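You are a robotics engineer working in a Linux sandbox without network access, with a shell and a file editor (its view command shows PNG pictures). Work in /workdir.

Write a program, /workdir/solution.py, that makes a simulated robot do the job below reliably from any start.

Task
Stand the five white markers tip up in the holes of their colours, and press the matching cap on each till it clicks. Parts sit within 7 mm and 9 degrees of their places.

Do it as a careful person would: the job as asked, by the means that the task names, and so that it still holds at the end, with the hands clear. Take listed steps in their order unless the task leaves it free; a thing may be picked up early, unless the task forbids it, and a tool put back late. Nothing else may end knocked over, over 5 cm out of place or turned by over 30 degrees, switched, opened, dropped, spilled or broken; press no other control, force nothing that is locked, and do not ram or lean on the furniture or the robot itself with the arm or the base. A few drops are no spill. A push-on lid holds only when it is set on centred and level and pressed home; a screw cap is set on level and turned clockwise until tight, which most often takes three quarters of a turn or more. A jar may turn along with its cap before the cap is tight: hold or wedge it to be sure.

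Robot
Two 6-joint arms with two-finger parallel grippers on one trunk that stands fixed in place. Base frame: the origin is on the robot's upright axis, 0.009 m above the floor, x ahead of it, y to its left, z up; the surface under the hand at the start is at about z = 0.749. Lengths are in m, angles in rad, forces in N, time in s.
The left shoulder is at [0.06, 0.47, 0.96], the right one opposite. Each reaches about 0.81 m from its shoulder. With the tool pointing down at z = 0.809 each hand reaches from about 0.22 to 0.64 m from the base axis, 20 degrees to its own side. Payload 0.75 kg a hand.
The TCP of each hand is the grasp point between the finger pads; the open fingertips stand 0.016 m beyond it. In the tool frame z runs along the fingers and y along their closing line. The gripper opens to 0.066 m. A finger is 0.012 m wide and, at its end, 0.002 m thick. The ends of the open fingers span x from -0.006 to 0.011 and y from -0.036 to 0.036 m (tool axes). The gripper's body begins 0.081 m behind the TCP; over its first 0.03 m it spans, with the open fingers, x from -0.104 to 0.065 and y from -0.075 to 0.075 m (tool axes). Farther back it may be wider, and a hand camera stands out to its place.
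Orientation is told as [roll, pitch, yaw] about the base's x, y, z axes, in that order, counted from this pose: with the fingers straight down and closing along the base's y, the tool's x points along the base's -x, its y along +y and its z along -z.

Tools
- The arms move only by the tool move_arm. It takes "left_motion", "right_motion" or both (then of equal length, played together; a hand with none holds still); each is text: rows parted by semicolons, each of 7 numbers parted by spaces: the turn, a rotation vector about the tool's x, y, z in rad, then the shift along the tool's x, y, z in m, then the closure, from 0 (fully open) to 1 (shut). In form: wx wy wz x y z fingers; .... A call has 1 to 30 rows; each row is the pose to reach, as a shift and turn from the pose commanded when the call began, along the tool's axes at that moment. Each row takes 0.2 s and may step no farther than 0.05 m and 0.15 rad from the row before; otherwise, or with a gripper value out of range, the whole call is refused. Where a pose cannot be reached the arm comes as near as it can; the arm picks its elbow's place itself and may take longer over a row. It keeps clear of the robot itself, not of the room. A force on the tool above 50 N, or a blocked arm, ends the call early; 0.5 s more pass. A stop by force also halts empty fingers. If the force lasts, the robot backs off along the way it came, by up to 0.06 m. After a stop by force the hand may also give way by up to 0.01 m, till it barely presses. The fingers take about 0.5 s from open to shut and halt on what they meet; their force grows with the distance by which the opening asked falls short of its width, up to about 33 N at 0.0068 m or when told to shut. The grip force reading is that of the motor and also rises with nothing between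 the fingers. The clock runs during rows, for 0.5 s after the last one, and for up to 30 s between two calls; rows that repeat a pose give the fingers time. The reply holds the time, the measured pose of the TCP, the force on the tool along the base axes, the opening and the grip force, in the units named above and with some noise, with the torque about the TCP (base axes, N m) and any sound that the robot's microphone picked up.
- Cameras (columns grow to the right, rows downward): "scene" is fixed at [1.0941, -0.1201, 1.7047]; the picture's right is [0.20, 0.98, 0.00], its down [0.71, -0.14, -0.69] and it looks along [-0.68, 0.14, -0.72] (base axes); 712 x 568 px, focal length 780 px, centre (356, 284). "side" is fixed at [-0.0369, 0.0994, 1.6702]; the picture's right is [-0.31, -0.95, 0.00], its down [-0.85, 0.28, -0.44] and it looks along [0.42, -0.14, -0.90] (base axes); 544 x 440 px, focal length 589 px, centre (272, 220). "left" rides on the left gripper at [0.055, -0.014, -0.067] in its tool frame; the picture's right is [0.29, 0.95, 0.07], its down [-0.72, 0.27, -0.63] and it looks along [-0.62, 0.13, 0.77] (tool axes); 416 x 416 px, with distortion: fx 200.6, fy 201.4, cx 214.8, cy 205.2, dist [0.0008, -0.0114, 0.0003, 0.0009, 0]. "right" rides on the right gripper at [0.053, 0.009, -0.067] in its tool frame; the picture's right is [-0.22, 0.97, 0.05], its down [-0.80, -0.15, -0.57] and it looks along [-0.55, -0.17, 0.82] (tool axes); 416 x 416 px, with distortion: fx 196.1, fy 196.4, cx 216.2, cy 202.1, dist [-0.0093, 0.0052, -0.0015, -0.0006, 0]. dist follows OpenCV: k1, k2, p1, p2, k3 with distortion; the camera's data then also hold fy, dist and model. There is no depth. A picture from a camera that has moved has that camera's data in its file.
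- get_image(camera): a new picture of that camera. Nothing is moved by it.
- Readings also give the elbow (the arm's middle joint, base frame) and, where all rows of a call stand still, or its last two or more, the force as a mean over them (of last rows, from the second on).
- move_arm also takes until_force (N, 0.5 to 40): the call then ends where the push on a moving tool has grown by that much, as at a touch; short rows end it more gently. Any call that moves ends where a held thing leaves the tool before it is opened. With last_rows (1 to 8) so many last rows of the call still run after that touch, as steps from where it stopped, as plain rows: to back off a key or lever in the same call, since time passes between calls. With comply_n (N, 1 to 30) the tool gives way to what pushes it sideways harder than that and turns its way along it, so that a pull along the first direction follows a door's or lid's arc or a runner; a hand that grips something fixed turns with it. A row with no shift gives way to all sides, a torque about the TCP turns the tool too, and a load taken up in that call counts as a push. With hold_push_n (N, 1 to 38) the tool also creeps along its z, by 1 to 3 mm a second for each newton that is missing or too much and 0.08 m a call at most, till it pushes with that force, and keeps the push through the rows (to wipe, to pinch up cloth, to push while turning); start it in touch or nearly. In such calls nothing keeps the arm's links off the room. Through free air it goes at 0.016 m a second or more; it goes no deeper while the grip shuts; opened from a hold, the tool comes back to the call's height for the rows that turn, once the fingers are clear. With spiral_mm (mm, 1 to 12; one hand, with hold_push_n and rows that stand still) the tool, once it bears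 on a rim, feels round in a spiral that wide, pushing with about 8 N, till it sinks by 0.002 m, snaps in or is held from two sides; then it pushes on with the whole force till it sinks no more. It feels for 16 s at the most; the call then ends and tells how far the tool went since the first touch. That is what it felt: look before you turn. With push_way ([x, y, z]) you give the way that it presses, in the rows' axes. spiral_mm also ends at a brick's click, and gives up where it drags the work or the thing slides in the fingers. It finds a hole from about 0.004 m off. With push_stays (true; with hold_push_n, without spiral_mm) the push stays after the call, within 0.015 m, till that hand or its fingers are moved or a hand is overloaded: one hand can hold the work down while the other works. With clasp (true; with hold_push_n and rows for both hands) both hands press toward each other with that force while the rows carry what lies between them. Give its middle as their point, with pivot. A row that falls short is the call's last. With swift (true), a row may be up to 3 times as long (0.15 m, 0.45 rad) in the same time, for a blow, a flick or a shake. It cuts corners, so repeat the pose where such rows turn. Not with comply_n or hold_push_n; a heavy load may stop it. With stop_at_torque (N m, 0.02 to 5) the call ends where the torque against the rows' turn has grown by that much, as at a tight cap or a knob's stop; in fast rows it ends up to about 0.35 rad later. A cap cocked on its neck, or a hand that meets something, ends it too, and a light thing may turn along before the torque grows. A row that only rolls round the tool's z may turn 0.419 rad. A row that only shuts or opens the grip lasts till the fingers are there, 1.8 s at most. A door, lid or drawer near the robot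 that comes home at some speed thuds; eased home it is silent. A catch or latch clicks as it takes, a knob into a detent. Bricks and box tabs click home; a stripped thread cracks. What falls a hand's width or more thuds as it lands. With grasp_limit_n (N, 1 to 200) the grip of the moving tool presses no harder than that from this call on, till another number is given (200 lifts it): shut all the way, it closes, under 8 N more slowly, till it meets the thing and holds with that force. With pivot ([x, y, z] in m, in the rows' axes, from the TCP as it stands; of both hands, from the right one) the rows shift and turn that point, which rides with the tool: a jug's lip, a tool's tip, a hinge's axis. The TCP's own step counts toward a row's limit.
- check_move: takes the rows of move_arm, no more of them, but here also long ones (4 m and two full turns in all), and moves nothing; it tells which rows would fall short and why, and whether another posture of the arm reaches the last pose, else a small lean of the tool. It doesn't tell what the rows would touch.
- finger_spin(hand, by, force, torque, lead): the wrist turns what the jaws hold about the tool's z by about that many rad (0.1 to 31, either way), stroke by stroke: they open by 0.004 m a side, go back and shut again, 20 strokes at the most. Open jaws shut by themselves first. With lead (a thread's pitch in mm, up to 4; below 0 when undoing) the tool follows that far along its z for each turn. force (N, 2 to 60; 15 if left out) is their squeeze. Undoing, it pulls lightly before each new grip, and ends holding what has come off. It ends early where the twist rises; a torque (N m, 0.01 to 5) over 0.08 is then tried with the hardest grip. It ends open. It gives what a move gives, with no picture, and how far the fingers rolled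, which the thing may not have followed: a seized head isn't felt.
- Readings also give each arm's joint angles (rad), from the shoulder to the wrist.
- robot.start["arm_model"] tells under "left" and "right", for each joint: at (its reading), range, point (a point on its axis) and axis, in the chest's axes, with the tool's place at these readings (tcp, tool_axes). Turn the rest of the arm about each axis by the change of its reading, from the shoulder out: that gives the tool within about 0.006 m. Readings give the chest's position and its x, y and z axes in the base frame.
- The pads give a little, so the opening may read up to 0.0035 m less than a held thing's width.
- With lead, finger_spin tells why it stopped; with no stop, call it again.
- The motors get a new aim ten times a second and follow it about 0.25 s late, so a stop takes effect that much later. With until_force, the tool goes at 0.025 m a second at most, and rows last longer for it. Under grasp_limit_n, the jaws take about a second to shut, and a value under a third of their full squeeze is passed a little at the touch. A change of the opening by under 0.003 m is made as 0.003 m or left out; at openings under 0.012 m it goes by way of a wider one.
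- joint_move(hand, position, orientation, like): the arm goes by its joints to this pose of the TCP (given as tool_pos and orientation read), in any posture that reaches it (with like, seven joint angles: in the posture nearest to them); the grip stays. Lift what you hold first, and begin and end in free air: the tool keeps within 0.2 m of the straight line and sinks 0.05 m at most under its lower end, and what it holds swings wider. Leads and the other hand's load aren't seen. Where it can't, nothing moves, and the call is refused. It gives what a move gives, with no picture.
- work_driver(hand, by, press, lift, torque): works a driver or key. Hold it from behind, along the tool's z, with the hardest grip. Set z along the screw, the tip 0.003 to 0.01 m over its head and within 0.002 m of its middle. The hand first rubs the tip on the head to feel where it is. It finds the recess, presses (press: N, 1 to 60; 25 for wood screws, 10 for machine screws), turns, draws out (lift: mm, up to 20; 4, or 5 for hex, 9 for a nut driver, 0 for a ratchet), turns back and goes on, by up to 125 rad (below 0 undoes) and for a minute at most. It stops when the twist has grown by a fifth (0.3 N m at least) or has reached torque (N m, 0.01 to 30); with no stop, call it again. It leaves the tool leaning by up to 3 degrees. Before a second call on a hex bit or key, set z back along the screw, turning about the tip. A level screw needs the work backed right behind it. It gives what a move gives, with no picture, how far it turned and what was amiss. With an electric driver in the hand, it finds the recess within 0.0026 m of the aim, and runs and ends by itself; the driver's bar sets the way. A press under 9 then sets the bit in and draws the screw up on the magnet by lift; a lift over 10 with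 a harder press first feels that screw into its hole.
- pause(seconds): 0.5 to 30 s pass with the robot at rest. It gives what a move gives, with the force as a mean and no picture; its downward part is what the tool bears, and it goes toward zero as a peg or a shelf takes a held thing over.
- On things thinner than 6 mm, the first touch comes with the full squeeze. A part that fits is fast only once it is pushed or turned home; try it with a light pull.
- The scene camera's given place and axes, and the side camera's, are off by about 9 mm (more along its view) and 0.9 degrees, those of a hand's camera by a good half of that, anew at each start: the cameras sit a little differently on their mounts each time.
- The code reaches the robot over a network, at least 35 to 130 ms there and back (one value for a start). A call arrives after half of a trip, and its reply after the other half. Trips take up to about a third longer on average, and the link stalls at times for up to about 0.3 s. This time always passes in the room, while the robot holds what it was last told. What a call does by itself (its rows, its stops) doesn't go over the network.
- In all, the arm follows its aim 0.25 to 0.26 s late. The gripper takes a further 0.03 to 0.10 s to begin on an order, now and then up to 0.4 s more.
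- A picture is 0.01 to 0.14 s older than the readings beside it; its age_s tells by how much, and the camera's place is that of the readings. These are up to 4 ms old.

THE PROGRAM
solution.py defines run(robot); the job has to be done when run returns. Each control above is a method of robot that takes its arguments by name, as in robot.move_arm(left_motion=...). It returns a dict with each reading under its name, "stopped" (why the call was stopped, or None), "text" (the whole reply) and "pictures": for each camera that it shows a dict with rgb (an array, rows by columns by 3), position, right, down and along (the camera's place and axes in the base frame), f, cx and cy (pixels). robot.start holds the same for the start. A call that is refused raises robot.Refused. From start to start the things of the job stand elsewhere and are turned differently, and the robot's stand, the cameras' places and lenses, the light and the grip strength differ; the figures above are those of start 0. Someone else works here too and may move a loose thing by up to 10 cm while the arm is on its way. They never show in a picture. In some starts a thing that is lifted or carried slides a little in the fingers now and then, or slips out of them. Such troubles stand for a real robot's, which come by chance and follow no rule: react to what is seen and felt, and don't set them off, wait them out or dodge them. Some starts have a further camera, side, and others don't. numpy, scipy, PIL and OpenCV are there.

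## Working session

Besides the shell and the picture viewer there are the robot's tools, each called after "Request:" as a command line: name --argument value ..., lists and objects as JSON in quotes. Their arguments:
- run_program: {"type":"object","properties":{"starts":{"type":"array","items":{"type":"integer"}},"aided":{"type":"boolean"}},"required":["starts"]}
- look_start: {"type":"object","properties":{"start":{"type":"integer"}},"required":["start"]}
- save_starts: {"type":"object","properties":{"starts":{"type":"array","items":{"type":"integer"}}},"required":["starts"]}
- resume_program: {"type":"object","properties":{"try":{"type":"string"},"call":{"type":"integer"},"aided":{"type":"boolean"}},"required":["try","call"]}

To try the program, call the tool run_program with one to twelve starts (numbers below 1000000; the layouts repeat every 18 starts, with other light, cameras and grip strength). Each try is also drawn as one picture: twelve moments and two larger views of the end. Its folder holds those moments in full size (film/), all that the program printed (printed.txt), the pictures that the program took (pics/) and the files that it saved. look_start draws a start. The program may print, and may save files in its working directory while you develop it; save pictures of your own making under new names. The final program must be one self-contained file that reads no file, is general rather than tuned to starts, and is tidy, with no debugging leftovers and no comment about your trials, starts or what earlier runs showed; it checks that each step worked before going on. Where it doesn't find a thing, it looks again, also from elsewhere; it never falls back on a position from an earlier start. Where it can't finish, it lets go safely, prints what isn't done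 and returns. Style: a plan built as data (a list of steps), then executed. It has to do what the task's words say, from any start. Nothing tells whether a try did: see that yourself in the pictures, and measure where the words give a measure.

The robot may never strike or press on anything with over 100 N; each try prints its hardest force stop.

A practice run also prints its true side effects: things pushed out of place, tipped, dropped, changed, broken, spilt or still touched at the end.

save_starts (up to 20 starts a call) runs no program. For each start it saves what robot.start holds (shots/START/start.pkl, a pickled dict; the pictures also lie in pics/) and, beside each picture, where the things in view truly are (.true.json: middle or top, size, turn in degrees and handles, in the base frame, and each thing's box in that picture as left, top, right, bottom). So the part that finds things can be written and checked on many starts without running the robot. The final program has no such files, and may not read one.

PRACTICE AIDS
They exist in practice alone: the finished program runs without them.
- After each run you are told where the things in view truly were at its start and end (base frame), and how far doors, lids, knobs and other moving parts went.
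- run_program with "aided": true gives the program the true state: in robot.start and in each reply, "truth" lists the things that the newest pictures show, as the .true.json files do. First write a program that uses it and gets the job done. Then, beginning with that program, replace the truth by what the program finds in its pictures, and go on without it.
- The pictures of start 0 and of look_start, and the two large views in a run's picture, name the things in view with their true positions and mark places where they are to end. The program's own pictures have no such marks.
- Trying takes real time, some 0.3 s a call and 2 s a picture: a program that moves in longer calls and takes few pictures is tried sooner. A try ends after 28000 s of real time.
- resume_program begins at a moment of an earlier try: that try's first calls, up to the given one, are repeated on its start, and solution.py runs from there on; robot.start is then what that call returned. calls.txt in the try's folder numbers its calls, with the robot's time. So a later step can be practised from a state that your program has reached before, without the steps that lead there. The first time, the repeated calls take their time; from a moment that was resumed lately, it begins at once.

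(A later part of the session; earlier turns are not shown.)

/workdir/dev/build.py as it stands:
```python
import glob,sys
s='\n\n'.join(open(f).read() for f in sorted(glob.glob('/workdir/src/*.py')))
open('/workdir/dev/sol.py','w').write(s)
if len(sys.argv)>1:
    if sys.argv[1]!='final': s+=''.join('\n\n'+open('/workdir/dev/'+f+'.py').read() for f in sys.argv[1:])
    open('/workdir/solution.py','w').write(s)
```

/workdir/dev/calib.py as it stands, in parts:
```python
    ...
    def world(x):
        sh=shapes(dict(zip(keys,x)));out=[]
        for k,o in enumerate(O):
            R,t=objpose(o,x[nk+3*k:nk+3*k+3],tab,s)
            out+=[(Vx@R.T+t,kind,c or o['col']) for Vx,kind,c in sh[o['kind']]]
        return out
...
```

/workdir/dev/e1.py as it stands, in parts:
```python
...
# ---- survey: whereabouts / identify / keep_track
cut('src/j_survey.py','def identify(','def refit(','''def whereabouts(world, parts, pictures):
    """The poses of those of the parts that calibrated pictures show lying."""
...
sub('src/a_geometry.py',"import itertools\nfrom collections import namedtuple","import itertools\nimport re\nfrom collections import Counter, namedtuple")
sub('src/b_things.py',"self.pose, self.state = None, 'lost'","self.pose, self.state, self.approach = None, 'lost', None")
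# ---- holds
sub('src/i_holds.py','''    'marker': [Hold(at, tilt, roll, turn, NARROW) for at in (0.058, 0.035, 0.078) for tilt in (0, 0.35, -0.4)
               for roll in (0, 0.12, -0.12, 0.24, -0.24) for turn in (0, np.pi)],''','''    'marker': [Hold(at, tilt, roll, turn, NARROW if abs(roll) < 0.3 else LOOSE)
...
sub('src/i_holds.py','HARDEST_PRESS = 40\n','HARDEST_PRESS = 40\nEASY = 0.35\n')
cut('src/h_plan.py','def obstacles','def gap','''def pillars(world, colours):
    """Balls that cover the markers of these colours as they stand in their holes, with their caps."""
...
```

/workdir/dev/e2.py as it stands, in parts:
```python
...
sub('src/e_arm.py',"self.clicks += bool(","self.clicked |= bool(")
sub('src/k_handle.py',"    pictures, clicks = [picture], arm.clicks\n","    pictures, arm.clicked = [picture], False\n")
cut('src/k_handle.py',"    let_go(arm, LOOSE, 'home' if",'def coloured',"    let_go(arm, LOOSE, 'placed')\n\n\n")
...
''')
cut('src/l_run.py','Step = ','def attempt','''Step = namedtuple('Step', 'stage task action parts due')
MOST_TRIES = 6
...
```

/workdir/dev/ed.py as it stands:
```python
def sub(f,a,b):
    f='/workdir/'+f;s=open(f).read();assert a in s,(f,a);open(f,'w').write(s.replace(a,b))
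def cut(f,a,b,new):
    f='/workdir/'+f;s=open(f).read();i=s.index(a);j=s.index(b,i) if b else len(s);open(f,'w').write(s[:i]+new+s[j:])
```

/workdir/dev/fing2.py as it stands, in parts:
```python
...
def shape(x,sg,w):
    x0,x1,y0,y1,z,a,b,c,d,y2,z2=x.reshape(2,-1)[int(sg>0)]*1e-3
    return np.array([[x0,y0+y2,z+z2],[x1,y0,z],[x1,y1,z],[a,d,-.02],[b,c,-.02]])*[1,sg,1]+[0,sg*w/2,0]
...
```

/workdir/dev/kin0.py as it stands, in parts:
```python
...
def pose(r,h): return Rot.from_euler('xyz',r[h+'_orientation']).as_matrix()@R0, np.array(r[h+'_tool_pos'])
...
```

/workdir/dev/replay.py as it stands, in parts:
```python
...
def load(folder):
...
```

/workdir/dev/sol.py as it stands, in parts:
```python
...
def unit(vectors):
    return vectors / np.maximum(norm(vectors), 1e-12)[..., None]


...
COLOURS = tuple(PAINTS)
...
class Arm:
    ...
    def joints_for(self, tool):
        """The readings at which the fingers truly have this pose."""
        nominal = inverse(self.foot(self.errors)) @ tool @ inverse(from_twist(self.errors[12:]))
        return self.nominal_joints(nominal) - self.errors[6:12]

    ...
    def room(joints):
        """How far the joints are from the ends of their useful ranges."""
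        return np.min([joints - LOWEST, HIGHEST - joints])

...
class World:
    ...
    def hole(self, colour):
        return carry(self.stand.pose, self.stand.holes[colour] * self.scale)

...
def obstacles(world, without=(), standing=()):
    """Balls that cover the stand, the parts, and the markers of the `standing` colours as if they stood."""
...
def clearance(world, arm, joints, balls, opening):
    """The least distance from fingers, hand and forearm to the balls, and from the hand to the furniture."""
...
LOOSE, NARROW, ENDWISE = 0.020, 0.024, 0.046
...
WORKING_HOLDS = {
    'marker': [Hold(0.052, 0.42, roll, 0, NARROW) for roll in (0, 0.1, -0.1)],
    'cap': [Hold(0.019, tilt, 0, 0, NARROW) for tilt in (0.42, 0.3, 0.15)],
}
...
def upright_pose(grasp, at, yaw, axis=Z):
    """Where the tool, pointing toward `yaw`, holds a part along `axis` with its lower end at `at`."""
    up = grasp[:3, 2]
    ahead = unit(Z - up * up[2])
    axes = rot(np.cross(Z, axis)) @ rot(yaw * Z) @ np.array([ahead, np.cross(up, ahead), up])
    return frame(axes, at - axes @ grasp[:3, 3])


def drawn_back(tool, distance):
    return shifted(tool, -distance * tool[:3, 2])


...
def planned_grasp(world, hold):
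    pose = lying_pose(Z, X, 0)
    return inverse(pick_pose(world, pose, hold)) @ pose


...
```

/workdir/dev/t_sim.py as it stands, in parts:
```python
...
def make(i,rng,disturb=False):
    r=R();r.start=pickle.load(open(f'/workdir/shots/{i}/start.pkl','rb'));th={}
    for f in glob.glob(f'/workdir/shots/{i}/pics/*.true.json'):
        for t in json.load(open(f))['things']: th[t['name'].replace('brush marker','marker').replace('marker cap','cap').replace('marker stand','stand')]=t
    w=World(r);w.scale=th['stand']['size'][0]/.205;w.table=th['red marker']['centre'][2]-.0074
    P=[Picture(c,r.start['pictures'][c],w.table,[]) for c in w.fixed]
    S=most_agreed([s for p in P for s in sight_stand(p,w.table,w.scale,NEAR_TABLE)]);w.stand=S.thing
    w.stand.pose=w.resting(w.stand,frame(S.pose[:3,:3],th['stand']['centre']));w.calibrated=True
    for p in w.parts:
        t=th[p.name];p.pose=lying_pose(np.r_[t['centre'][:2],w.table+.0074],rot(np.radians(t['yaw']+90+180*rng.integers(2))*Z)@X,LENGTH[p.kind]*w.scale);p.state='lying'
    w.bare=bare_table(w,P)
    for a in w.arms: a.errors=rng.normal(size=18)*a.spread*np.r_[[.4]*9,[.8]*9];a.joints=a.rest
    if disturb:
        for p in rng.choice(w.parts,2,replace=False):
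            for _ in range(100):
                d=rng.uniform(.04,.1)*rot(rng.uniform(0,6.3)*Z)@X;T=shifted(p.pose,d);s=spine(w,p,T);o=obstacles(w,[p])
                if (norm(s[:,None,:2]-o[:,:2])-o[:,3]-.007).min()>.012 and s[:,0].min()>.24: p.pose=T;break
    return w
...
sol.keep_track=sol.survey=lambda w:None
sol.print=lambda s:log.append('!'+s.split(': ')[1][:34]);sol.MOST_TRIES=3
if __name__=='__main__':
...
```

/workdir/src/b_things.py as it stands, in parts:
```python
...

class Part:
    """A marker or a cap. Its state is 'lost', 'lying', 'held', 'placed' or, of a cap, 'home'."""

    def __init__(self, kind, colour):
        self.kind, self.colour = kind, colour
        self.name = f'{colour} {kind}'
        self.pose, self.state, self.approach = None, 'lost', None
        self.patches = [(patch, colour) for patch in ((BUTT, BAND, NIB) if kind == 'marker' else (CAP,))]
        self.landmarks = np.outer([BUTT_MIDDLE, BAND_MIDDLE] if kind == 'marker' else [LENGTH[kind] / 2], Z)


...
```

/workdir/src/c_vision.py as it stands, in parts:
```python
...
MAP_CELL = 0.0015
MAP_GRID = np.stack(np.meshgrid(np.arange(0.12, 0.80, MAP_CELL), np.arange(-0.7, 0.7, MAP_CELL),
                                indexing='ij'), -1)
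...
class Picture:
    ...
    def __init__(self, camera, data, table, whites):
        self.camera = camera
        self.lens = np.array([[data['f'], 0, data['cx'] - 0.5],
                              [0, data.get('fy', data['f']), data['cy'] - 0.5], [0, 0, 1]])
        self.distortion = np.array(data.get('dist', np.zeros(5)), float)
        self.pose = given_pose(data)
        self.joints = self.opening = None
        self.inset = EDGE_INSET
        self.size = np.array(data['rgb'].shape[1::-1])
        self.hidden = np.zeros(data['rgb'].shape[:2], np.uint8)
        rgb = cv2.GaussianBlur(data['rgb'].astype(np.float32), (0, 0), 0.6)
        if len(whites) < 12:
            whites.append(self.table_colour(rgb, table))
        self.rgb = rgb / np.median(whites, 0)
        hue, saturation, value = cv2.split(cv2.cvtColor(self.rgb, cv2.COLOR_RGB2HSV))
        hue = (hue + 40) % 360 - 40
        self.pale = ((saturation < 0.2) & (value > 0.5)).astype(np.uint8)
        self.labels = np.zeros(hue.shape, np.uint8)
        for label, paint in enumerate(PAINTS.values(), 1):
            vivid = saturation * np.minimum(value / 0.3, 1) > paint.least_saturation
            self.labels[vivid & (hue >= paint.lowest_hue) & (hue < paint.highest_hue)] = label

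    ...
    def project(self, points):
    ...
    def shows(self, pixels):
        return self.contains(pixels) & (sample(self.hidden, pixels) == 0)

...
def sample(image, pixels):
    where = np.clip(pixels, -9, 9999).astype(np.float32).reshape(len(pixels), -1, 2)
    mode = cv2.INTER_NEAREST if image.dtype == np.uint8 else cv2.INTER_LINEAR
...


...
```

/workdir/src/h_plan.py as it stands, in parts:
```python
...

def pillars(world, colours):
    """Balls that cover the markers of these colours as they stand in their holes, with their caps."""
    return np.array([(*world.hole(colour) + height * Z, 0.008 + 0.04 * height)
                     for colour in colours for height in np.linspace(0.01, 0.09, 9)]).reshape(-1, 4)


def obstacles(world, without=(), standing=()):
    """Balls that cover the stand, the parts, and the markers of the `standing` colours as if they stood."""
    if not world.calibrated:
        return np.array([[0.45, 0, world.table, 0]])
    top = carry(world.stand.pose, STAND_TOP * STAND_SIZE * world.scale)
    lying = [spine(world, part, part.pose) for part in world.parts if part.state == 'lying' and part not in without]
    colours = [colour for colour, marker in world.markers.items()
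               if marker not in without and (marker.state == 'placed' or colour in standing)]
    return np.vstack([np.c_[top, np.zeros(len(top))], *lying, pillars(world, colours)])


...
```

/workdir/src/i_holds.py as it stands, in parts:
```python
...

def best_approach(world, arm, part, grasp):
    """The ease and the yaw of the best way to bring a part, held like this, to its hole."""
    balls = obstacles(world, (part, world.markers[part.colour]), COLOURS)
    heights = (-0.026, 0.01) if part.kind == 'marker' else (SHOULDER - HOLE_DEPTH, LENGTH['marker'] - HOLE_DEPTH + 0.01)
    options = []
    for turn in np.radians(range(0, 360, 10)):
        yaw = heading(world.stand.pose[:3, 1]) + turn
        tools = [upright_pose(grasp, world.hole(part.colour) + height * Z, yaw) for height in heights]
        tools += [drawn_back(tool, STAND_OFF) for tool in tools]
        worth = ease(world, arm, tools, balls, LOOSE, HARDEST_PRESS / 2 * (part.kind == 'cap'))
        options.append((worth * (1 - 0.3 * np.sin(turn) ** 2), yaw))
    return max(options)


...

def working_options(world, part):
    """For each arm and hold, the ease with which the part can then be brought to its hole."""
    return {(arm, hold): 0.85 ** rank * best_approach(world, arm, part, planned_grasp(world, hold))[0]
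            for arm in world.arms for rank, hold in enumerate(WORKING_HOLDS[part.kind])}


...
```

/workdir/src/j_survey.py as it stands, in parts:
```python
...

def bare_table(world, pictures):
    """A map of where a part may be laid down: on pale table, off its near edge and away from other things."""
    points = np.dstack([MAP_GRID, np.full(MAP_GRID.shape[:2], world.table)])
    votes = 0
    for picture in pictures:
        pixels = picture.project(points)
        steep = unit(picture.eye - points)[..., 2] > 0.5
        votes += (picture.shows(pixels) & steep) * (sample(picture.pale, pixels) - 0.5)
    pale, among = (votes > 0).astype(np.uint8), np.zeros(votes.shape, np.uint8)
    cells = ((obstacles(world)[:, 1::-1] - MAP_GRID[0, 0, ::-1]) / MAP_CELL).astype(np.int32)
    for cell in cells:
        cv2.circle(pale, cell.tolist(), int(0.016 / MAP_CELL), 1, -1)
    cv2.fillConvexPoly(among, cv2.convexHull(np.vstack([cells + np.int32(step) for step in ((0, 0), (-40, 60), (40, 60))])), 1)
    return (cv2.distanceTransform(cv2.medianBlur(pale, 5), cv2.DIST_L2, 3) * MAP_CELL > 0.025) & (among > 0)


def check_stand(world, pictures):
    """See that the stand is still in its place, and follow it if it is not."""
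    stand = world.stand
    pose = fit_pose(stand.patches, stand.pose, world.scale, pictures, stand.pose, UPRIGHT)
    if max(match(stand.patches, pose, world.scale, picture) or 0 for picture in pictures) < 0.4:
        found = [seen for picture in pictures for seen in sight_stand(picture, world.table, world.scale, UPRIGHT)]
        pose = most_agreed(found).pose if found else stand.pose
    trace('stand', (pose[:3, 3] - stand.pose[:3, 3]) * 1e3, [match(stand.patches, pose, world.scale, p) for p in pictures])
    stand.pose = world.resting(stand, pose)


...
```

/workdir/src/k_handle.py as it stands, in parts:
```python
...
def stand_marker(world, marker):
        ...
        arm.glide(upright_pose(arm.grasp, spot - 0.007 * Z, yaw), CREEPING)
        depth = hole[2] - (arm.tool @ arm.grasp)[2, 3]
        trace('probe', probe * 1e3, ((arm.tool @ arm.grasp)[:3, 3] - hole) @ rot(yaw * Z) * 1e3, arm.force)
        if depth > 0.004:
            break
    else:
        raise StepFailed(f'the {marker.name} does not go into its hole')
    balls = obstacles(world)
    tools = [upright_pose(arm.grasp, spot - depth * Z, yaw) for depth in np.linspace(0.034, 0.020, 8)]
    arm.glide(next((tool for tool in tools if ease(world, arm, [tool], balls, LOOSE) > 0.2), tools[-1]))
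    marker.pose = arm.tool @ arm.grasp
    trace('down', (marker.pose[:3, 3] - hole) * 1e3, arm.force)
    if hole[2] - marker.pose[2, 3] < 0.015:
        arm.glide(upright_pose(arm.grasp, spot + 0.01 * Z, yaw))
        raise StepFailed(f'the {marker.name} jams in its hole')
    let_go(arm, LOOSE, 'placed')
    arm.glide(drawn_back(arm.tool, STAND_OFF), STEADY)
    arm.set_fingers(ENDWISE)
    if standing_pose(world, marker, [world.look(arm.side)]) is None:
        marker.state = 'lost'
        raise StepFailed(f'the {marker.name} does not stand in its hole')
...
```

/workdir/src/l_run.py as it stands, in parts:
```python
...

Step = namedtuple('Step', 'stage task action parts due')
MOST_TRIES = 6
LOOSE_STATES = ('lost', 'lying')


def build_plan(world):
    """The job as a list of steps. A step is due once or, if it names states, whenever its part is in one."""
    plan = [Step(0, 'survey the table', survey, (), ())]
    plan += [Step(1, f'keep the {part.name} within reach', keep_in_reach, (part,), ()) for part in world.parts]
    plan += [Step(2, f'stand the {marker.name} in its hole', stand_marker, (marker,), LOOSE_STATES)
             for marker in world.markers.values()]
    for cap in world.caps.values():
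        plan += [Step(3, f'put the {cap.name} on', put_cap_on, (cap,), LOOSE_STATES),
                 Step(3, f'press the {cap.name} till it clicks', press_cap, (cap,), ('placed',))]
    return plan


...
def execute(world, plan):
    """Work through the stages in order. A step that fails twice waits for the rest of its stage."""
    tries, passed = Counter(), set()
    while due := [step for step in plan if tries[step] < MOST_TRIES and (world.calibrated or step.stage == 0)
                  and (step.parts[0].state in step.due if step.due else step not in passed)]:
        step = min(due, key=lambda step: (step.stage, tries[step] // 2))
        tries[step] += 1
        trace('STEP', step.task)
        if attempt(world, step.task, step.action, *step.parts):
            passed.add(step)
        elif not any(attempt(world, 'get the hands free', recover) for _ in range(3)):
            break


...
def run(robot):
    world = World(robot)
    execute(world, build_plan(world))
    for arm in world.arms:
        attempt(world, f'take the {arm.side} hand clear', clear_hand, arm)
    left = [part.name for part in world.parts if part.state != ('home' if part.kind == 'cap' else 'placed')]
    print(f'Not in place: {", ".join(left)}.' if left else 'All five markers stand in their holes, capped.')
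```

View /workdir/dev/v.png

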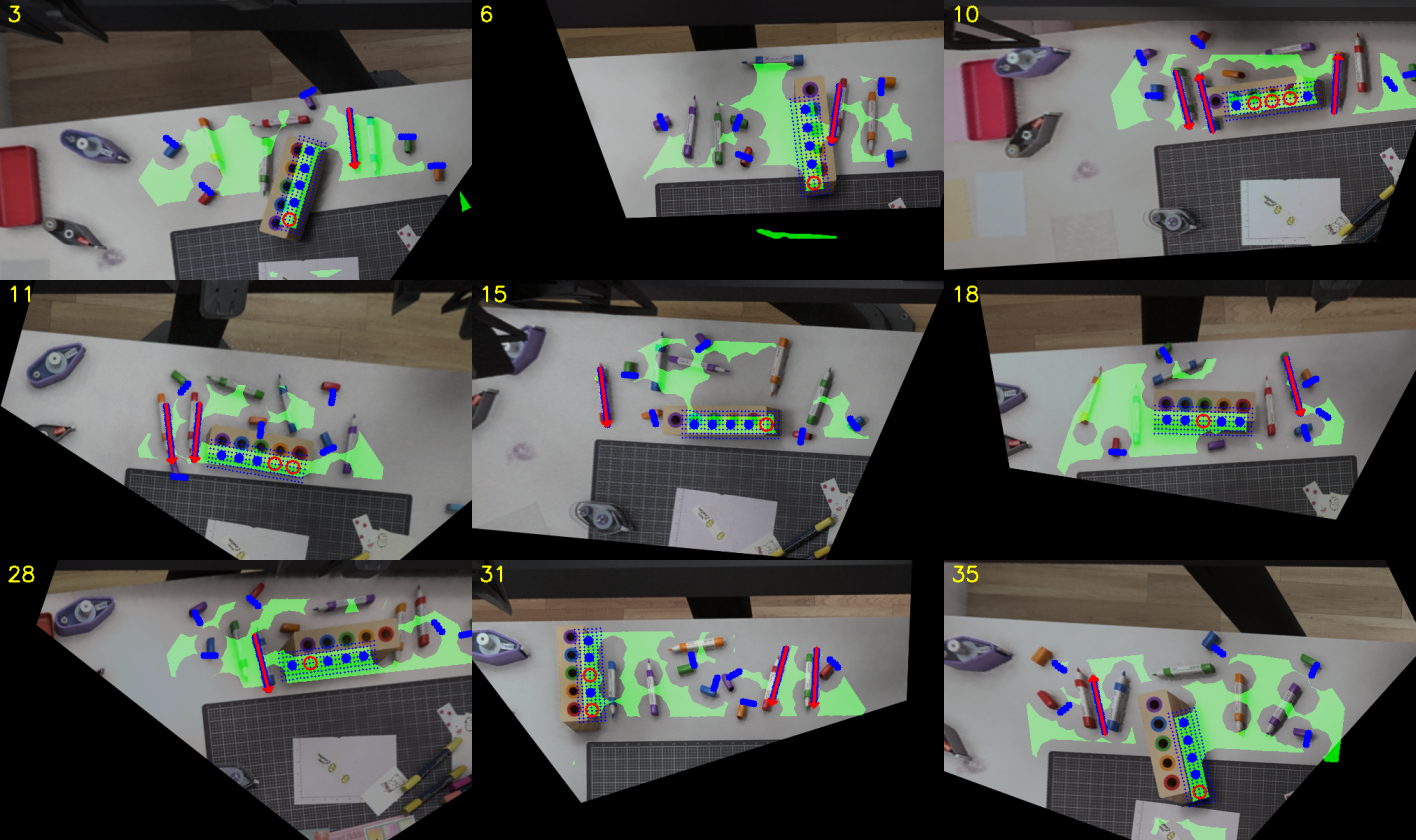

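```bash
cd /workdir/dev && cat > t_why2.py <<'E'
from t_sim import *
np.set_printoptions(precision=2)
for i,c,side in eval(sys.argv[1]):
    w=make(i%60,np.random.default_rng(i),i>=60);p=w.markers[c];a=w.cameras[side];print(i,c,w.hole(c),a.errors[6:12])
    g=planned_grasp(w,WORKING_HOLDS['marker'][0])
    for yaw in range(-180,180,15):
        T=upright_pose(g,w.hole(c)-.026*Z,np.radians(yaw));q=a.joints_for(T);q2=a.joints_for(drawn_back(T,.05))
        if q[2]>.3: print(yaw,q,'%.2f %.2f'%(a.room(q),a.room(q2)),[round(1e3*clearance(w,a,q,obstacles(w,[p],s),LOOSE)) for s in (COLOURS,())])
print([(j['range']) for j in w.robot.start['arm_model']['left']['joints']] if 'joints' in w.robot.start['arm_model']['left'] else w.robot.start['arm_model']['left'])
E
python t_why2.py "[(10,'green','left'),(3,'purple','left')]"
```

```text
10 green [0.34 0.2  0.79] [-0.01 -0.   -0.   -0.05 -0.05  0.01]
-180 [-0.53  1.    1.13 -0.49  2.08  2.63] -0.00 -0.20 [4, 17]
-165 [-0.45  0.91  1.32 -0.62  1.91  2.56] 0.17 0.01 [4, 17]
-150 [-0.38  0.82  1.53 -0.75  1.74  2.53] 0.33 0.22 [-2, 17]
-135 [-0.32  0.73  1.73 -0.9   1.56  2.53] 0.40 0.41 [-8, 12]
-120 [-0.28  0.64  1.94 -1.09  1.39  2.57] 0.36 0.40 [-17, -3]
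-105 [-0.26  0.56  2.14 -1.33  1.24  2.65] 0.28 0.32 [-22, -13]
-90 [-0.28  0.49  2.33 -1.64  1.13  2.78] 0.15 0.20 [-27, -14]
-75 [-0.36  0.44  2.5  -2.05  1.09  2.94] -0.01 0.03 [-27, -14]
-60 [-0.52  0.42  2.62 -2.53  1.11  3.07] -0.14 -0.13 [-22, -13]
-45 [-0.75  0.42  2.67 -3.05  1.14  3.13] -0.20 -0.20 [-17, -3]
-30 [-1.    0.42  2.63  2.7   1.12 -3.11] -0.18 -0.18 [-8, 8]
-15 [-1.18  0.44  2.52  2.21  1.1  -3.  ] -0.07 -0.03 [-2, 9]
0 [-1.27  0.49  2.36  1.79  1.13 -2.84] 0.09 0.14 [4, 11]
15 [-1.3   0.55  2.18  1.46  1.23 -2.71] 0.22 0.27 [4, 11]
30 [-1.28  0.63  1.98  1.21  1.37 -2.62] 0.31 0.35 [-2, 8]
45 [-1.24  0.71  1.77  1.02  1.54 -2.58] 0.35 0.40 [-8, 8]
60 [-1.18  0.8   1.56  0.87  1.71 -2.57] 0.35 0.24 [-17, -3]
75 [-1.12  0.9   1.36  0.73  1.89 -2.6 ] 0.19 0.04 [-22, -13]
90 [-1.04  0.99  1.17  0.6   2.06 -2.67] 0.02 -0.17 [-27, -14]
105 [-0.96  1.07  1.    0.45  2.21 -2.78] -0.13 -0.41 [-27, -14]
120 [-0.87  1.12  0.87  0.27  2.32 -2.94] -0.24 -0.61 [-22, -13]
135 [-0.79  1.15  0.82  0.06  2.37 -3.15] -0.29 -0.64 [-17, -3]
150 [-0.7   1.13  0.86 -0.15  2.33  2.92] -0.25 -0.62 [-8, 12]
165 [-0.61  1.08  0.97 -0.34  2.23  2.75] -0.15 -0.46 [-2, 17]
3 purple [0.59 0.12 0.8 ] [-0.   -0.   -0.01 -0.05 -0.02  0.02]
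-90 [-0.32  1.11  0.95 -1.26  1.13  1.89] 0.04 0.13 [1, 17]
-75 [-0.36  0.96  1.28 -1.52  0.85  2.06] 0.19 0.31 [-5, 16]
-60 [-0.43  0.86  1.48 -1.92  0.62  2.29] 0.29 0.36 [-13, 4]
-45 [-0.53  0.81  1.59 -2.53  0.46  2.71] 0.13 0.17 [-36, -12]
-30 [-0.64  0.81  1.61  2.93  0.43 -2.97] -0.04 -0.07 [-29, -13]
-15 [-0.74  0.84  1.53  2.2   0.54 -2.46] 0.21 0.28 [-48, -13]
0 [-0.82  0.92  1.35  1.73  0.75 -2.16] 0.23 0.36 [-30, -14]
15 [-0.87  1.05  1.07  1.43  1.02 -1.97] 0.10 0.20 [-32, -10]
30 [-0.9   1.31  0.52  1.23  1.36 -1.76] -0.16 -0.08 [-11, 8]
{'at': [0.47979, -0.16738, 0.00017, 1.87274, -0.00017, 1.45176, 0.47735], 'range': [[-3.05433, 3.05433], [-1.81514, 1.22173], [0.0, 0.0], [0.03491, 3.10669], [-3.05433, 3.05433], [-1.8326, 2.19911], [-3.05433, 3.05433]], 'point': [[0.06, 0.47, -0.0481], [0.06, 0.47, 0.0], [0.06, 0.47, 0.0], [0.0678, 0.466, 0.3057], [0.2436, 0.3745, 0.2789], [0.3315, 0.3287, 0.2655], [0.3301, 0.3295, 0.1608]], 'axis': [[0.0, 0.0, -1.0], [0.4616, 0.8871, 0.0], [0.0, 0.0, 0.0], [0.4616, 0.8871, 0.0], [-0.8791, 0.4574, 0.1341], [0.4616, 0.8871, 0.0001], [0.0137, -0.0073, 0.9999]], 'slides': [False, False, False, False, False, False, False], 'tcp': [0.3288, 0.3302, 0.0658], 'tool_axes': [[-0.9999, 0.0015, 0.0129], [0.0016, 1.0, 0.0073], [-0.0129, 0.0073, -0.9999]]}
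```

```bash
cd /workdir/dev && cat > e3.py <<'E'
from ed import *
sub('src/c_vision.py',"        self.pale = ((saturation < 0.2) & (value > 0.5)).astype(np.uint8)\n","        self.greys = np.uint8(saturation < 0.22) * np.uint8(1 + (value > 0.45))\n")
cut('src/j_survey.py','def bare_table','def check_stand','''def bare_table(world, pictures):
    """A map of where a part may be laid down: on the pale table, or on the dark mat beyond the parts."""
    points, balls = np.dstack([MAP_GRID, np.full(MAP_GRID.shape[:2], world.table)]), obstacles(world)
    beyond = MAP_GRID[..., 0] > balls[:, 0].min() + 0.1
    votes = 0
    for picture in pictures:
        pixels = picture.project(points)
        steep = unit(picture.eye - points)[..., 2] > 0.5
        votes += (picture.shows(pixels) & steep) * ((sample(picture.greys, pixels) + beyond >= 2) - 0.45)
    plain, among = (votes > 0).astype(np.uint8), np.zeros(votes.shape, np.uint8)
    cells = ((balls[:, 1::-1] - MAP_GRID[0, 0, ::-1]) / MAP_CELL).astype(np.int32)
    for cell in cells:
        cv2.circle(plain, cell.tolist(), int(0.016 / MAP_CELL), 1, -1)
    around = np.vstack([cells + np.int32(step) for step in ((-40, 0), (40, 0), (-40, 60), (40, 60))])
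    cv2.fillConvexPoly(among, cv2.convexHull(around), 1)
    return (cv2.distanceTransform(cv2.medianBlur(plain, 5), cv2.DIST_L2, 3) * MAP_CELL > 0.022) & (among > 0)


''')
cut('src/h_plan.py','def pillars','def obstacles','''def pillars(world, colours):
    """Balls that cover the markers of these colours as they stand, loosely, in their holes."""
    return np.array([(*world.hole(colour) + height * Z, 0.008 + 0.03 * height - tapering * max(0, height - 0.055))
                     for colour in colours for height in np.linspace(0.005, 0.085, 9)
                     for tapering in [0.2 * (world.caps[colour].state in ASTRAY)]]).reshape(-1, 4)


''')
sub('src/b_things.py','class Part:',"ASTRAY = ('lost', 'lying')\n\n\nclass Part:")
sub('src/i_holds.py',"balls = obstacles(world, (part, world.markers[part.colour]), COLOURS)\n    heights = (-0.026,","balls = obstacles(world, (part, world.markers[part.colour]), standing)\n    heights = (-0.019,")
sub('src/i_holds.py',"def best_approach(world, arm, part, grasp):","def best_approach(world, arm, part, grasp, standing=()):")
sub('src/i_holds.py',"def working_options(world, part):","def working_options(world, part, standing=()):")
sub('src/i_holds.py',"planned_grasp(world, hold))[0]","planned_grasp(world, hold), standing)[0]")
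sub('src/k_handle.py',"np.linspace(0.034, 0.020, 8)","np.linspace(0.034, 0.019, 6)")
sub('src/k_handle.py',"marker.pose[2, 3] < 0.015","marker.pose[2, 3] < 0.014")
sub('src/l_run.py',"LOOSE_STATES = ('lost', 'lying')\n","")
sub('src/l_run.py',"LOOSE_STATES","ASTRAY")
cut('src/l_run.py','def build_plan','        plan += [Step(3','''def build_plan(world):
    """The job as a list of steps; the holes that are hardest to get at between other markers come first."""
    colours = sorted(COLOURS, key=lambda colour: max(working_options(world, world.markers[colour], COLOURS).values()))
    markers, caps = ([parts[colour] for colour in colours] for parts in (world.markers, world.caps))
    plan = [Step(1, f'keep the {part.name} within reach', keep_in_reach, (part,), ()) for part in markers[1:] + caps]
    plan += [Step(2, f'stand the {marker.name} in its hole', stand_marker, (marker,), ASTRAY) for marker in markers]
    for cap in caps:
''')
sub('src/l_run.py',"Step = namedtuple(","# A step is due once or, if it names states, whenever its part is in one of them.\nStep = namedtuple(")
sub('src/l_run.py'," and (world.calibrated or step.stage == 0)","")
sub('src/l_run.py',"    execute(world, build_plan(world))\n","    execute(world, [Step(0, 'survey the table', survey, (), ())])\n    if world.calibrated:\n        execute(world, build_plan(world))\n")
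sub('dev/t_sim.py',"180*rng.integers(2)","180*rng.integers(2)*(i>=60 or p.kind=='cap')")
sub('dev/t_sim.py',"    w.bare=bare_table(w,P)","""    for p in P:
        m=np.zeros_like(p.greys)
        for t in json.load(open(f'/workdir/shots/{i}/pics/000_{p.camera}.true.json'))['things']:
            if 'marker' in t['name']: b=t['box'];p.greys[max(0,b[1]):b[3],max(0,b[0]):b[2]]=2
    w.bare=bare_table(w,P)""")
sub('dev/t_sim.py',"'!'+s.split(': ')[1][:34]","'!'+s.split(': ')[1].replace('no arm can take the ','').replace(' to its hole.','').replace(' marker','M').replace(' cap','C')")
E
python e3.py; python build.py; (timeout 560 python t_sim.py "range(0,18)" > /tmp/s1.txt 2>&1 & timeout 560 python t_sim.py "range(60,96)" > /tmp/s2.txt 2>&1; wait); cat /tmp/s1.txt /tmp/s2.txt
```

```text
0 0 533 pc> gm> rc> gc>  16s
1 1 608 bm> rc> bc>  10s
2 2 524 rm> gm> pm> rc> gc> bc>  10s
3 3 647 gm> om> bc> rc>  14s
4 4 475 om> pm> rm> gm> bm> rc> oc> bc> pc>  13s
5 5 577 pm> rm> rc>  9s
6 6 596 rm> rc>  9s
7 7 585 om> gm> pc>  9s
8 8 498 om> bm> pm> pc>  9s
9 9 521 om> pm> rc> bc> pc>  9s
10 10 531 oc> om> rm> pm> rc>  11s
11 11 458 rm> oc> bc>  8s
12 12 522 bm> rc> oc> gc> bc>  9s
13 13 538 bm> rm> gm> pc> rc> oc> bc>  13s
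14 nomake
15 15 576 om> gm> rc>  9s
16 16 503 pm> oc>  7s
17 17 719 rm> rc> oc>  14s
60 0 533 pc> gm> rc>  9s
61 1 608 bm> rc> bc>  11s
62 2 524 rm> gm> pm> gc> bc>  10s
63 3 647 om> gm> bc> rc> oc>  15s
64 4 475 pm> rm> om> gm> bm> oc> bc>  11s
65 5 577 pm> rm> pc>  8s
66 6 596 rm> rc>  8s
67 7 585 om> gm>  8s
68 8 498 pm> om> bm> rc> pc>  9s
69 9 521 rc> oc> bc>  8s
70 10 531 oc> gm> om> pm> rm> rc>  12s
71 11 458 rm>  7s
72 12 522 bm> rc> oc> bc>  8s
73 13 538 bm> rm> gm> pc> rc> oc>  15s
74 nomake
75 15 576 om> rc>  8s
76 16 503 pm> oc>  8s
77 17 719 rm> rc> oc>  16s
78 0 532 pc> gm> bm> rc> oc>  15s
79 1 633 bm> gm> rc> gc> bc>  11s
80 2 534 rm> gm> pm> rc> gc>  11s
81 nomake
82 4 475 rm> om> gm> bm> rc> oc> gc> bc> pc>  11s
83 5 574 pm> rm> pm> rc> pc>  9s
84 nomake
85 7 581 om> gm> pc>  8s
86 8 496 om> pm> rc> oc> bc> pc>  10s
87 9 521 om> pm> rc> bc>  9s
88 10 539 pm> om> rm> oc> rc>  11s
89 11 455 rm>  7s
90 12 522 bm> rc> oc> gc> bc> pc>  9s
91 13 538 bm> rm> gm> rc>  11s
92 14 558 rm> bm> pm> gm> rc> bc>  15s
93 nomake
94 16 517 gm> pm>  8s
95 17 712 rm> rc>  8s
```

```bash
cd /workdir/dev && python - <<'E'
from ed import *
sub('dev/t_sim.py',"(i>=60 or p.kind=='cap')","(disturb or p.kind=='cap')")
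E
(timeout 400 python t_sim.py "range(120,150)" > /tmp/s1.txt 2>&1 & timeout 400 python t_sim.py "range(150,180)" > /tmp/s2.txt 2>&1; wait); cat /tmp/s1.txt /tmp/s2.txt | grep '[!(]'; cat /tmp/s1.txt /tmp/s2.txt | wc -l; python build.py rec m1
```

```text
60
```

Request:
run_program --starts '[121,118,111,114]'

```text
start 121: the program ran to its end; ended at 696 s after 497 calls; force stops 0; side effects: none; picture: runs/011_start121/film.png
truly, at the start (base frame, m): marker stand middle [0.367, -0.252, 0.787], turned -177.0 degrees; red brush marker middle [0.366, 0.153, 0.772], turned 75.0 degrees; orange brush marker middle [0.285, -0.011, 0.772], turned -172.0 degrees; green brush marker middle [0.37, 0.231, 0.772], turned -93.0 degrees; blue brush marker middle [0.38, -0.19, 0.772], turned -90.0 degrees; purple brush marker middle [0.372, -0.106, 0.772], turned 96.0 degrees; red marker cap middle [0.342, 0.271, 0.772], turned -43.0 degrees; orange marker cap middle [0.426, 0.087, 0.772], turned -14.0 degrees; green marker cap middle [0.335, -0.032, 0.772], turned -76.0 degrees; blue marker cap middle [0.384, 0.017, 0.772], turned -112.0 degrees; purple marker cap middle [0.365, 0.057, 0.772], turned 29.0 degrees; happy easter strip middle [0.65, 0.007, 0.767], turned -135.0 degrees; grid paper middle [0.657, 0.035, 0.767], turned -94.0 degrees; flower print scrap middle [0.576, 0.266, 0.767], turned -153.0 degrees; white thumb nut middle [0.289, -0.442, 0.797], turned -96.0 degrees; light yellow fine end cap middle [0.635, 0.253, 0.775], turned -144.0 degrees
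truly, at the end (base frame, m): marker stand middle [0.367, -0.252, 0.787], turned -177.0 degrees; red brush marker middle [0.441, -0.249, 0.834], turned 6.0 degrees; orange brush marker middle [0.405, -0.25, 0.834], turned 2.0 degrees; green brush marker middle [0.367, -0.252, 0.834], turned 4.0 degrees; blue brush marker middle [0.33, -0.254, 0.834], turned 4.0 degrees; purple brush marker middle [0.293, -0.256, 0.834], turned -168.0 degrees; red marker cap middle [0.441, -0.249, 0.883], turned -91.0 degrees; orange marker cap middle [0.405, -0.25, 0.883], turned -87.0 degrees; green marker cap middle [0.367, -0.252, 0.883], turned -120.0 degrees; blue marker cap middle [0.33, -0.254, 0.883], turned -133.0 degrees; purple marker cap middle [0.293, -0.256, 0.883], turned -71.0 degrees; white thumb nut middle [0.289, -0.442, 0.797], turned -96.0 degrees; runner cover middle [0.288, -0.444, 0.783], turned -96.0 degrees; refill middle [0.289, -0.439, 0.777], turned -96.0 degrees; purple runner middle [0.288, -0.444, 0.784], turned -96.0 degrees; cassette middle [0.461, -0.457, 0.773], turned -50.0 degrees
All five markers stand in their holes, capped.

start 118: the program ran to its end; ended at 1085 s after 861 calls; force stops 0; side effects: none; picture: runs/011_start118/film.png
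truly, at the start (base frame, m): marker stand middle [0.336, 0.198, 0.771], turned -82.0 degrees; red brush marker middle [0.258, 0.382, 0.755], turned 96.0 degrees; orange brush marker middle [0.3, 0.335, 0.755], turned -94.0 degrees; green brush marker middle [0.334, 0.007, 0.755], turned -76.0 degrees; blue brush marker middle [0.342, 0.056, 0.755], turned 104.0 degrees; purple brush marker middle [0.235, 0.218, 0.755], turned -170.0 degrees; red marker cap middle [0.21, 0.039, 0.755], turned 140.0 degrees; orange marker cap middle [0.285, 0.109, 0.755], turned -97.0 degrees; green marker cap middle [0.279, 0.496, 0.755], turned -169.0 degrees; blue marker cap middle [0.325, -0.056, 0.755], turned 2.0 degrees; purple marker cap middle [0.244, -0.082, 0.755], turned 118.0 degrees; flower print scrap middle [0.472, 0.451, 0.75], turned -147.0 degrees; light yellow fine end cap middle [0.53, 0.447, 0.758], turned -138.0 degrees; trial print card middle [0.511, 0.505, 0.751], turned -12.0 degrees; stamped umbrella card middle [0.532, 0.508, 0.75], turned 1.0 degrees; light yellow marker middle [0.579, 0.392, 0.758], turned 42.0 degrees
truly, at the end (base frame, m): marker stand middle [0.336, 0.198, 0.771], turned -82.0 degrees; red brush marker middle [0.279, 0.375, 0.755], turned 141.0 degrees; orange brush marker middle [0.391, 0.337, 0.757], turned -94.0 degrees; green brush marker middle [0.331, 0.005, 0.755], turned -76.0 degrees; blue brush marker middle [0.356, 0.049, 0.755], turned 102.0 degrees; purple brush marker middle [0.346, 0.121, 0.819], turned -52.0 degrees; red marker cap middle [0.21, 0.039, 0.755], turned 140.0 degrees; orange marker cap middle [0.285, 0.109, 0.755], turned -97.0 degrees; green marker cap middle [0.279, 0.496, 0.755], turned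 -169.0 degrees; blue marker cap middle [0.325, -0.056, 0.755], turned 2.0 degrees; purple marker cap middle [0.346, 0.121, 0.871], turned -145.0 degrees; white thumb nut middle [0.259, -0.319, 0.778], turned -69.0 degrees; runner cover middle [0.26, -0.321, 0.765], turned -69.0 degrees; refill middle [0.258, -0.316, 0.76], turned -69.0 degrees; cassette middle [0.415, -0.322, 0.756], turned -43.0 degrees; purple runner middle [0.26, -0.321, 0.766], turned -69.0 degrees
truly, parts that move: tape runner roller turns from 0 (shut) to 360 (open) degrees: 0 at the start, 0 to 0 on the way, 0 at the end
ed.
Trying to stand the red marker in its hole: the fingers missed the red marker.
Trying to stand the red marker in its hole: the fingers missed the red marker.
Trying to stand the blue marker in its hole: the blue marker has slipped.
Trying to stand the blue marker in its hole: the blue marker has slipped.
Trying to stand the green marker in its hole: the green marker has slipped.
Trying to stand the green marker in its hole: the green marker has slipped.
Trying to stand the orange marker in its hole: the orange marker has slipped.
Trying to stand the orange marker in its hole: the orange marker has slipped.
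Trying to stand the purple marker in its hole: the purple marker has slipped.
Trying to stand the red marker in its hole: the fingers missed the red marker.
Trying to stand the red marker in its hole: the fingers missed the red marker.
Trying to put the blue cap on: the blue marker does not stand.
Trying to put the blue cap on: the blue marker does not stand.
Trying to put the green cap on: the green marker does not stand.
Trying to put the green cap on: the green marker does not stand.
Trying to put the orange cap on: the orange marker does not stand.
Trying to put the orange cap on: the orange marker does not stand.
Trying to put the red cap on: the red marker does not stand.
Trying to put the red cap on: the red marker does not stand.
Trying to put the blue cap on: the blue marker does not stand.
Trying to put the blue cap on: the blue marker does not stand.
Trying to put the green cap on: the green marker does not stand.
Trying to put the green cap on: the green marker does not stand.
Trying to put the orange cap on: the orange marker does not stand.
Trying to put the orange cap on: the orange marker does not stand.
Trying to put the red cap on: the red marker does not stand.
Trying to put the red cap on: the red marker does not stand.
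Trying to put the blue cap on: the blue marker does not stand.
Trying to put the blue cap on: the blue marker does not stand.
Trying to put the green cap on: the green marker does not stand.
Trying to put the green cap on: the green marker does not stand.
Trying to put the orange cap on: the orange marker does not stand.
Trying to put the orange cap on: the orange marker does not stand.
Trying to put the red cap on: the red marker does not stand.
Trying to put the red cap on: the red marker does not stand.
Not in place: red marker, orange marker, green marker, blue marker, red cap, orange cap, green cap, blue cap.

start 111: the program ran to its end; ended at 654 s after 491 calls; force stops 0; side effects: none; picture: runs/011_start111/film.png
truly, at the start (base frame, m): marker stand middle [0.517, 0.137, 0.776], turned -16.0 degrees; red brush marker middle [0.366, 0.092, 0.759], turned -174.0 degrees; orange brush marker middle [0.418, -0.053, 0.759], turned -71.0 degrees; green brush marker middle [0.462, 0.062, 0.759], turned -93.0 degrees; blue brush marker middle [0.42, 0.293, 0.759], turned -85.0 degrees; purple brush marker middle [0.416, 0.25, 0.759], turned -84.0 degrees; red marker cap middle [0.525, -0.063, 0.759], turned 139.0 degrees; orange marker cap middle [0.475, 0.431, 0.759], turned 3.0 degrees; green marker cap middle [0.414, 0.368, 0.759], turned -180.0 degrees; blue marker cap middle [0.424, -0.139, 0.759], turned -40.0 degrees; purple marker cap middle [0.319, 0.155, 0.759], turned -151.0 degrees; white thumb nut middle [0.422, -0.299, 0.781], turned -111.0 degrees; runner cover middle [0.421, -0.301, 0.768], turned -111.0 degrees; refill middle [0.423, -0.296, 0.763], turned -111.0 degrees; flower print scrap middle [0.619, 0.373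, 0.754], turned -146.0 degrees; purple runner middle [0.421, -0.301, 0.769], turned -111.0 degrees
truly, at the end (base frame, m): marker stand middle [0.517, 0.137, 0.776], turned -16.0 degrees; red brush marker middle [0.441, 0.158, 0.823], turned 164.0 degrees; orange brush marker middle [0.478, 0.148, 0.823], turned 166.0 degrees; green brush marker middle [0.516, 0.136, 0.824], turned 163.0 degrees; blue brush marker middle [0.553, 0.127, 0.824], turned 175.0 degrees; purple brush marker middle [0.59, 0.116, 0.825], turned -177.0 degrees; red marker cap middle [0.441, 0.158, 0.873], turned 77.0 degrees; orange marker cap middle [0.477, 0.148, 0.874], turned 62.0 degrees; green marker cap middle [0.515, 0.136, 0.874], turned 111.0 degrees; blue marker cap middle [0.552, 0.127, 0.875], turned 58.0 degrees; purple marker cap middle [0.589, 0.115, 0.875], turned 84.0 degrees; white thumb nut middle [0.422, -0.299, 0.781], turned -111.0 degrees; runner cover middle [0.421, -0.301, 0.768], turned -111.0 degrees; refill middle [0.423, -0.296, 0.763], turned -111.0 degrees; purple runner middle [0.421, -0.301, 0.769], turned -111.0 degrees; sky blue brush end cap middle [0.552, 0.571, 0.759], turned 3.0 degrees
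truly, parts that move: tape runner roller turns from 0 (shut) to 360 (open) degrees: 0 at the start, 0 to 0 on the way, 0 at the end
All five markers stand in their holes, capped.

start 114: the program ran to its end; ended at 707 s after 539 calls; force stops 0; side effects: none; picture: runs/011_start114/film.png
truly, at the start (base frame, m): marker stand middle [0.433, 0.219, 0.791], turned -174.0 degrees; red brush marker middle [0.365, 0.274, 0.773], turned -98.0 degrees; orange brush marker middle [0.395, 0.339, 0.773], turned -92.0 degrees; green brush marker middle [0.403, 0.02, 0.773], turned 90.0 degrees; blue brush marker middle [0.257, 0.135, 0.773], turned -179.0 degrees; purple brush marker middle [0.388, -0.037, 0.773], turned 82.0 degrees; red marker cap middle [0.455, 0.078, 0.773], turned -23.0 degrees; orange marker cap middle [0.306, 0.372, 0.773], turned 86.0 degrees; green marker cap middle [0.383, 0.064, 0.773], turned 70.0 degrees; blue marker cap middle [0.46, 0.391, 0.773], turned 99.0 degrees; purple marker cap middle [0.382, -0.097, 0.773], turned 111.0 degrees; white thumb nut middle [0.371, -0.326, 0.797], turned -64.0 degrees; runner cover middle [0.371, -0.328, 0.783], turned -64.0 degrees; refill middle [0.369, -0.323, 0.778], turned -64.0 degrees; purple runner middle [0.371, -0.328, 0.785], turned -64.0 degrees; cassette middle [0.49, -0.302, 0.774], turned -110.0 degrees
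truly, at the end (base frame, m): marker stand middle [0.433, 0.219, 0.791], turned -174.0 degrees; red brush marker middle [0.512, 0.227, 0.841], turned -173.0 degrees; orange brush marker middle [0.472, 0.222, 0.841], turned -170.0 degrees; green brush marker middle [0.432, 0.218, 0.84], turned -174.0 degrees; blue brush marker middle [0.393, 0.214, 0.84], turned -174.0 degrees; purple brush marker middle [0.353, 0.211, 0.839], turned -178.0 degrees; red marker cap middle [0.511, 0.227, 0.893], turned 97.0 degrees; orange marker cap middle [0.472, 0.222, 0.893], turned 112.0 degrees; green marker cap middle [0.431, 0.218, 0.892], turned 95.0 degrees; blue marker cap middle [0.392, 0.214, 0.892], turned 110.0 degrees; purple marker cap middle [0.353, 0.211, 0.891], turned -125.0 degrees; white thumb nut middle [0.371, -0.326, 0.797], turned -64.0 degrees; runner cover middle [0.371, -0.328, 0.783], turned -64.0 degrees; refill middle [0.369, -0.323, 0.778], turned -64.0 degrees; purple runner middle [0.371, -0.328, 0.785], turned -64.0 degrees; sky blue brush end cap middle [0.493, 0.567, 0.773], turned -1.0 degrees
Trying to put the green cap on: the green cap is no longer where it was.
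Trying to put the blue cap on: the blue cap does not go over the tip.
Trying to put the purple cap on: the purple marker was not seen in its hole.
Trying to put the purple cap on: the purple marker was not seen in its hole.
Trying to put the purple cap on: the purple marker was not seen in its hole.
All five markers stand in their holes, capped.
```

```bash
cd /workdir; grep -v "identify\|stand \[" runs/011_start118/trace.txt | cut -c1-200 | head -70; grep -h calibrated runs/011_*/trace.txt
```

```text
0 STEP survey the table
61 calibrated left 11 749.734 1.012
61 calibrated right 9 749.734 1.012
61 STEP keep the green marker within reach
61 STEP keep the orange marker within reach
61 STEP keep the purple marker within reach
61 STEP keep the red marker within reach
61 STEP keep the blue cap within reach
61 STEP keep the green cap within reach
61 STEP keep the orange cap within reach
61 STEP keep the purple cap within reach
61 STEP keep the red cap within reach
61 STEP stand the blue marker in its hole
63 plan blue marker 0.820 left (0.052, 0.42, 0.1, 0, 0.024) [0.96, 0.82, 0.7, 0.93, 0.79, 0.67] None
66 take blue marker [ 0.4 -0.8 -1.4] 0.901
70 take blue marker [-0.   0.6  0.3] 0.890
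74 gripped 0.014 [-0.5 -0.9 -0.3] [ 1.9  0.4 13. ] [49.7  0.6 35. ] [-52.   -0.2 -24. ]
76 load 0.014 [ 50.1   0.3  34.9 -23.9] [ 50.4   0.3  34.5 -22.5] [ 50.1   0.3  34.9 -23.9] [0.56, 0.57] []
80 hole [ 0.1 -1.1  1. ] 0.827
80 load 0.014 [ 50.1   0.3  34.9 -23.9] [ 50.3   0.2  34.6 -22.7] [ 50.3   0.3  34.7 -22.8] [0.4, 0.43] [0.65, 0.31]
80 FAILED stand the blue marker in its hole the blue marker has slipped
85 STEP stand the blue marker in its hole
87 plan blue marker 0.820 left (0.052, 0.42, 0.1, 0, 0.024) [0.96, 0.82, 0.7, 0.93, 0.79, 0.67] None
89 take blue marker [-1.   2.4 -1.2] 0.892
91 take blue marker [-0.2  0.3 -0.2] 0.893
93 gripped 0.014 [ 0.5 -2.1  3.5] [ 2.  -0.3 12.2] [49.7 -0.5 34.5] [-51.9   0.2 -24.2]
95 load 0.014 [ 50.5   0.1  34.4 -24.2] [ 50.7   0.   34.  -23.1] [ 50.5   0.1  34.4 -24.2] [0.57, 0.58] []
99 hole [ 0.2 -0.6  0.7] 0.823
99 load 0.014 [ 51.5  -0.2  34.5 -24.2] [ 51.6  -0.2  35.  -23.5] [ 51.7  -0.2  34.8 -23. ] [0.4, 0.41] [0.62, 0.34]
99 FAILED stand the blue marker in its hole the blue marker has slipped
104 STEP stand the green marker in its hole
106 plan green marker 0.786 left (0.052, 0.42, 0.1, 0, 0.024) [0.96, 0.82, 0.7, 0.44, 0.38, 0.32] None
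109 take green marker [-0.3  0.1 -0.3] 0.891
113 take green marker [0.3 0.4 0.2] 0.901
115 gripped 0.014 [ 1.7 -2.2  1.6] [ 2.3  0.9 13.3] [50.3  1.2 35. ] [-52.2  -0.3 -23.5]
117 load 0.014 [ 50.5   0.3  34.9 -23.5] [ 50.6   0.4  35.3 -22.5] [ 50.5   0.3  34.9 -23.5] [0.58, 0.6] []
122 hole [-0.5 -0.1  0. ] 0.890
122 load 0.014 [ 50.5   0.2  35.  -23.5] [ 50.3   0.1  34.8 -24.4] [ 50.6   0.3  35.1 -22.9] [0.39, 0.38] [0.63, 0.65]
122 FAILED stand the green marker in its hole the green marker has slipped
129 STEP stand the green marker in its hole
131 plan green marker 0.820 left (0.052, 0.42, 0.1, 0, 0.024) [0.96, 0.82, 0.7, 0.44, 0.38, 0.32] None
133 take green marker [-0.1  2.1 -1. ] 0.901
136 take green marker [ 0.3 -0.1 -0.3] 0.921
140 gripped 0.014 [ 5.1 -7.9 -0.1] [ 4.   0.8 12.6] [52.3  1.  33.7] [-52.5  -0.3 -22.9]
142 load 0.014 [ 51.9   0.2  33.6 -22.9] [ 52.1   0.3  33.6 -21.6] [ 51.9   0.2  33.6 -22.9] [0.57, 0.59] []
147 hole [-0.2 -0.3  0.1] 0.860
147 load 0.014 [ 51.9   0.1  33.6 -22.9] [ 52.1  -0.1  32.8 -22.6] [ 52.    0.1  33.6 -22.4] [0.4, 0.4] [0.65, 0.68]
147 FAILED stand the green marker in its hole the green marker has slipped
153 STEP stand the orange marker in its hole
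155 plan orange marker 0.078 left (0.052, 0.42, 0.1, 0, 0.024) [0.96, 0.82, 0.7, -0.7, -0.59, -0.51] ('left', (0.035, 0.35, 0.12, 0, 0.024), array([326.1, 348. , 757.2]))
157 take orange marker [-1.6  0.7  0.4] 0.885
161 take orange marker [ 0.3 -0.3  0. ] 0.909
163 gripped 0.014 [4.5 0.2 8.2] [ 1.9  0.1 11.7] [35.2  0.1 23.9] [-53.8   0.1 -19.7]
165 load 0.014 [ 34.2  -0.1  23.9 -19.7] [ 34.4  -0.1  23.8 -17.8] [ 34.2  -0.1  23.9 -19.7] [0.67, 0.69] []
171 plan orange marker 0.965 left (0.052, 0.42, 0, 0, 0.024) [0.96, 0.82, 0.7, -0.7, -0.59, -0.51] None
173 take orange marker [-0.3  1.4  1. ] 0.875
175 take orange marker [ 0.  -0.2 -0.5] 0.894
177 gripped 0.014 [-1.2  0.   4.1] [ 2.7 -0.2 11.9] [50.  -0.5 34.9] [-51.5   0.3 -25. ]
179 load 0.014 [ 49.9  -0.1  34.9 -25. ] [ 49.9  -0.2  34.6 -25.4] [ 49.9  -0.1  34.9 -25. ] [0.55, 0.55] []
184 hole [-0.  -0.3  0.5] 0.838
184 load 0.014 [ 49.9  -0.2  34.9 -25. ] [ 49.6  -0.5  34.  -26.7] [ 49.9  -0.1  35.2 -24.8] [0.42, 0.4] [0.66, 0.54]
184 FAILED stand the orange marker in its hole the orange marker has slipped
190 STEP stand the orange marker in its hole
192 moved blue marker [ 3.3 -0.1  0.2]
192 plan orange marker 0.965 left (0.052, 0.42, 0, 0, 0.024) [0.96, 0.82, 0.7, -0.7, -0.59, -0.51] None
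194 take orange marker [-0.3 -0.1  0.9] 0.904
196 take orange marker [ 0.4 -0.  -0.6] 0.895
199 gripped 0.014 [ 2.7 -1.1  2.5] [ 2.7 -0.1 11.5] [50.1  0.1 34.3] [-51.6  -0.2 -24.9]
201 load 0.014 [ 50.4  -0.   34.3 -24.9] [ 50.3  -0.2  33.7 -25.4] [ 50.4  -0.   34.3 -24.9] [0.56, 0.55] []
206 hole [ 0.4 -0.3  0.4] 0.860
62 calibrated left 12 752.126 1.001
62 calibrated right 8 752.126 1.001
56 calibrated left 11 763.672 1.033
56 calibrated right 7 763.672 1.033
61 calibrated left 11 749.734 1.012
61 calibrated right 9 749.734 1.012
54 calibrated left 5 763.222 0.971
54 calibrated right 11 763.222 0.971
```

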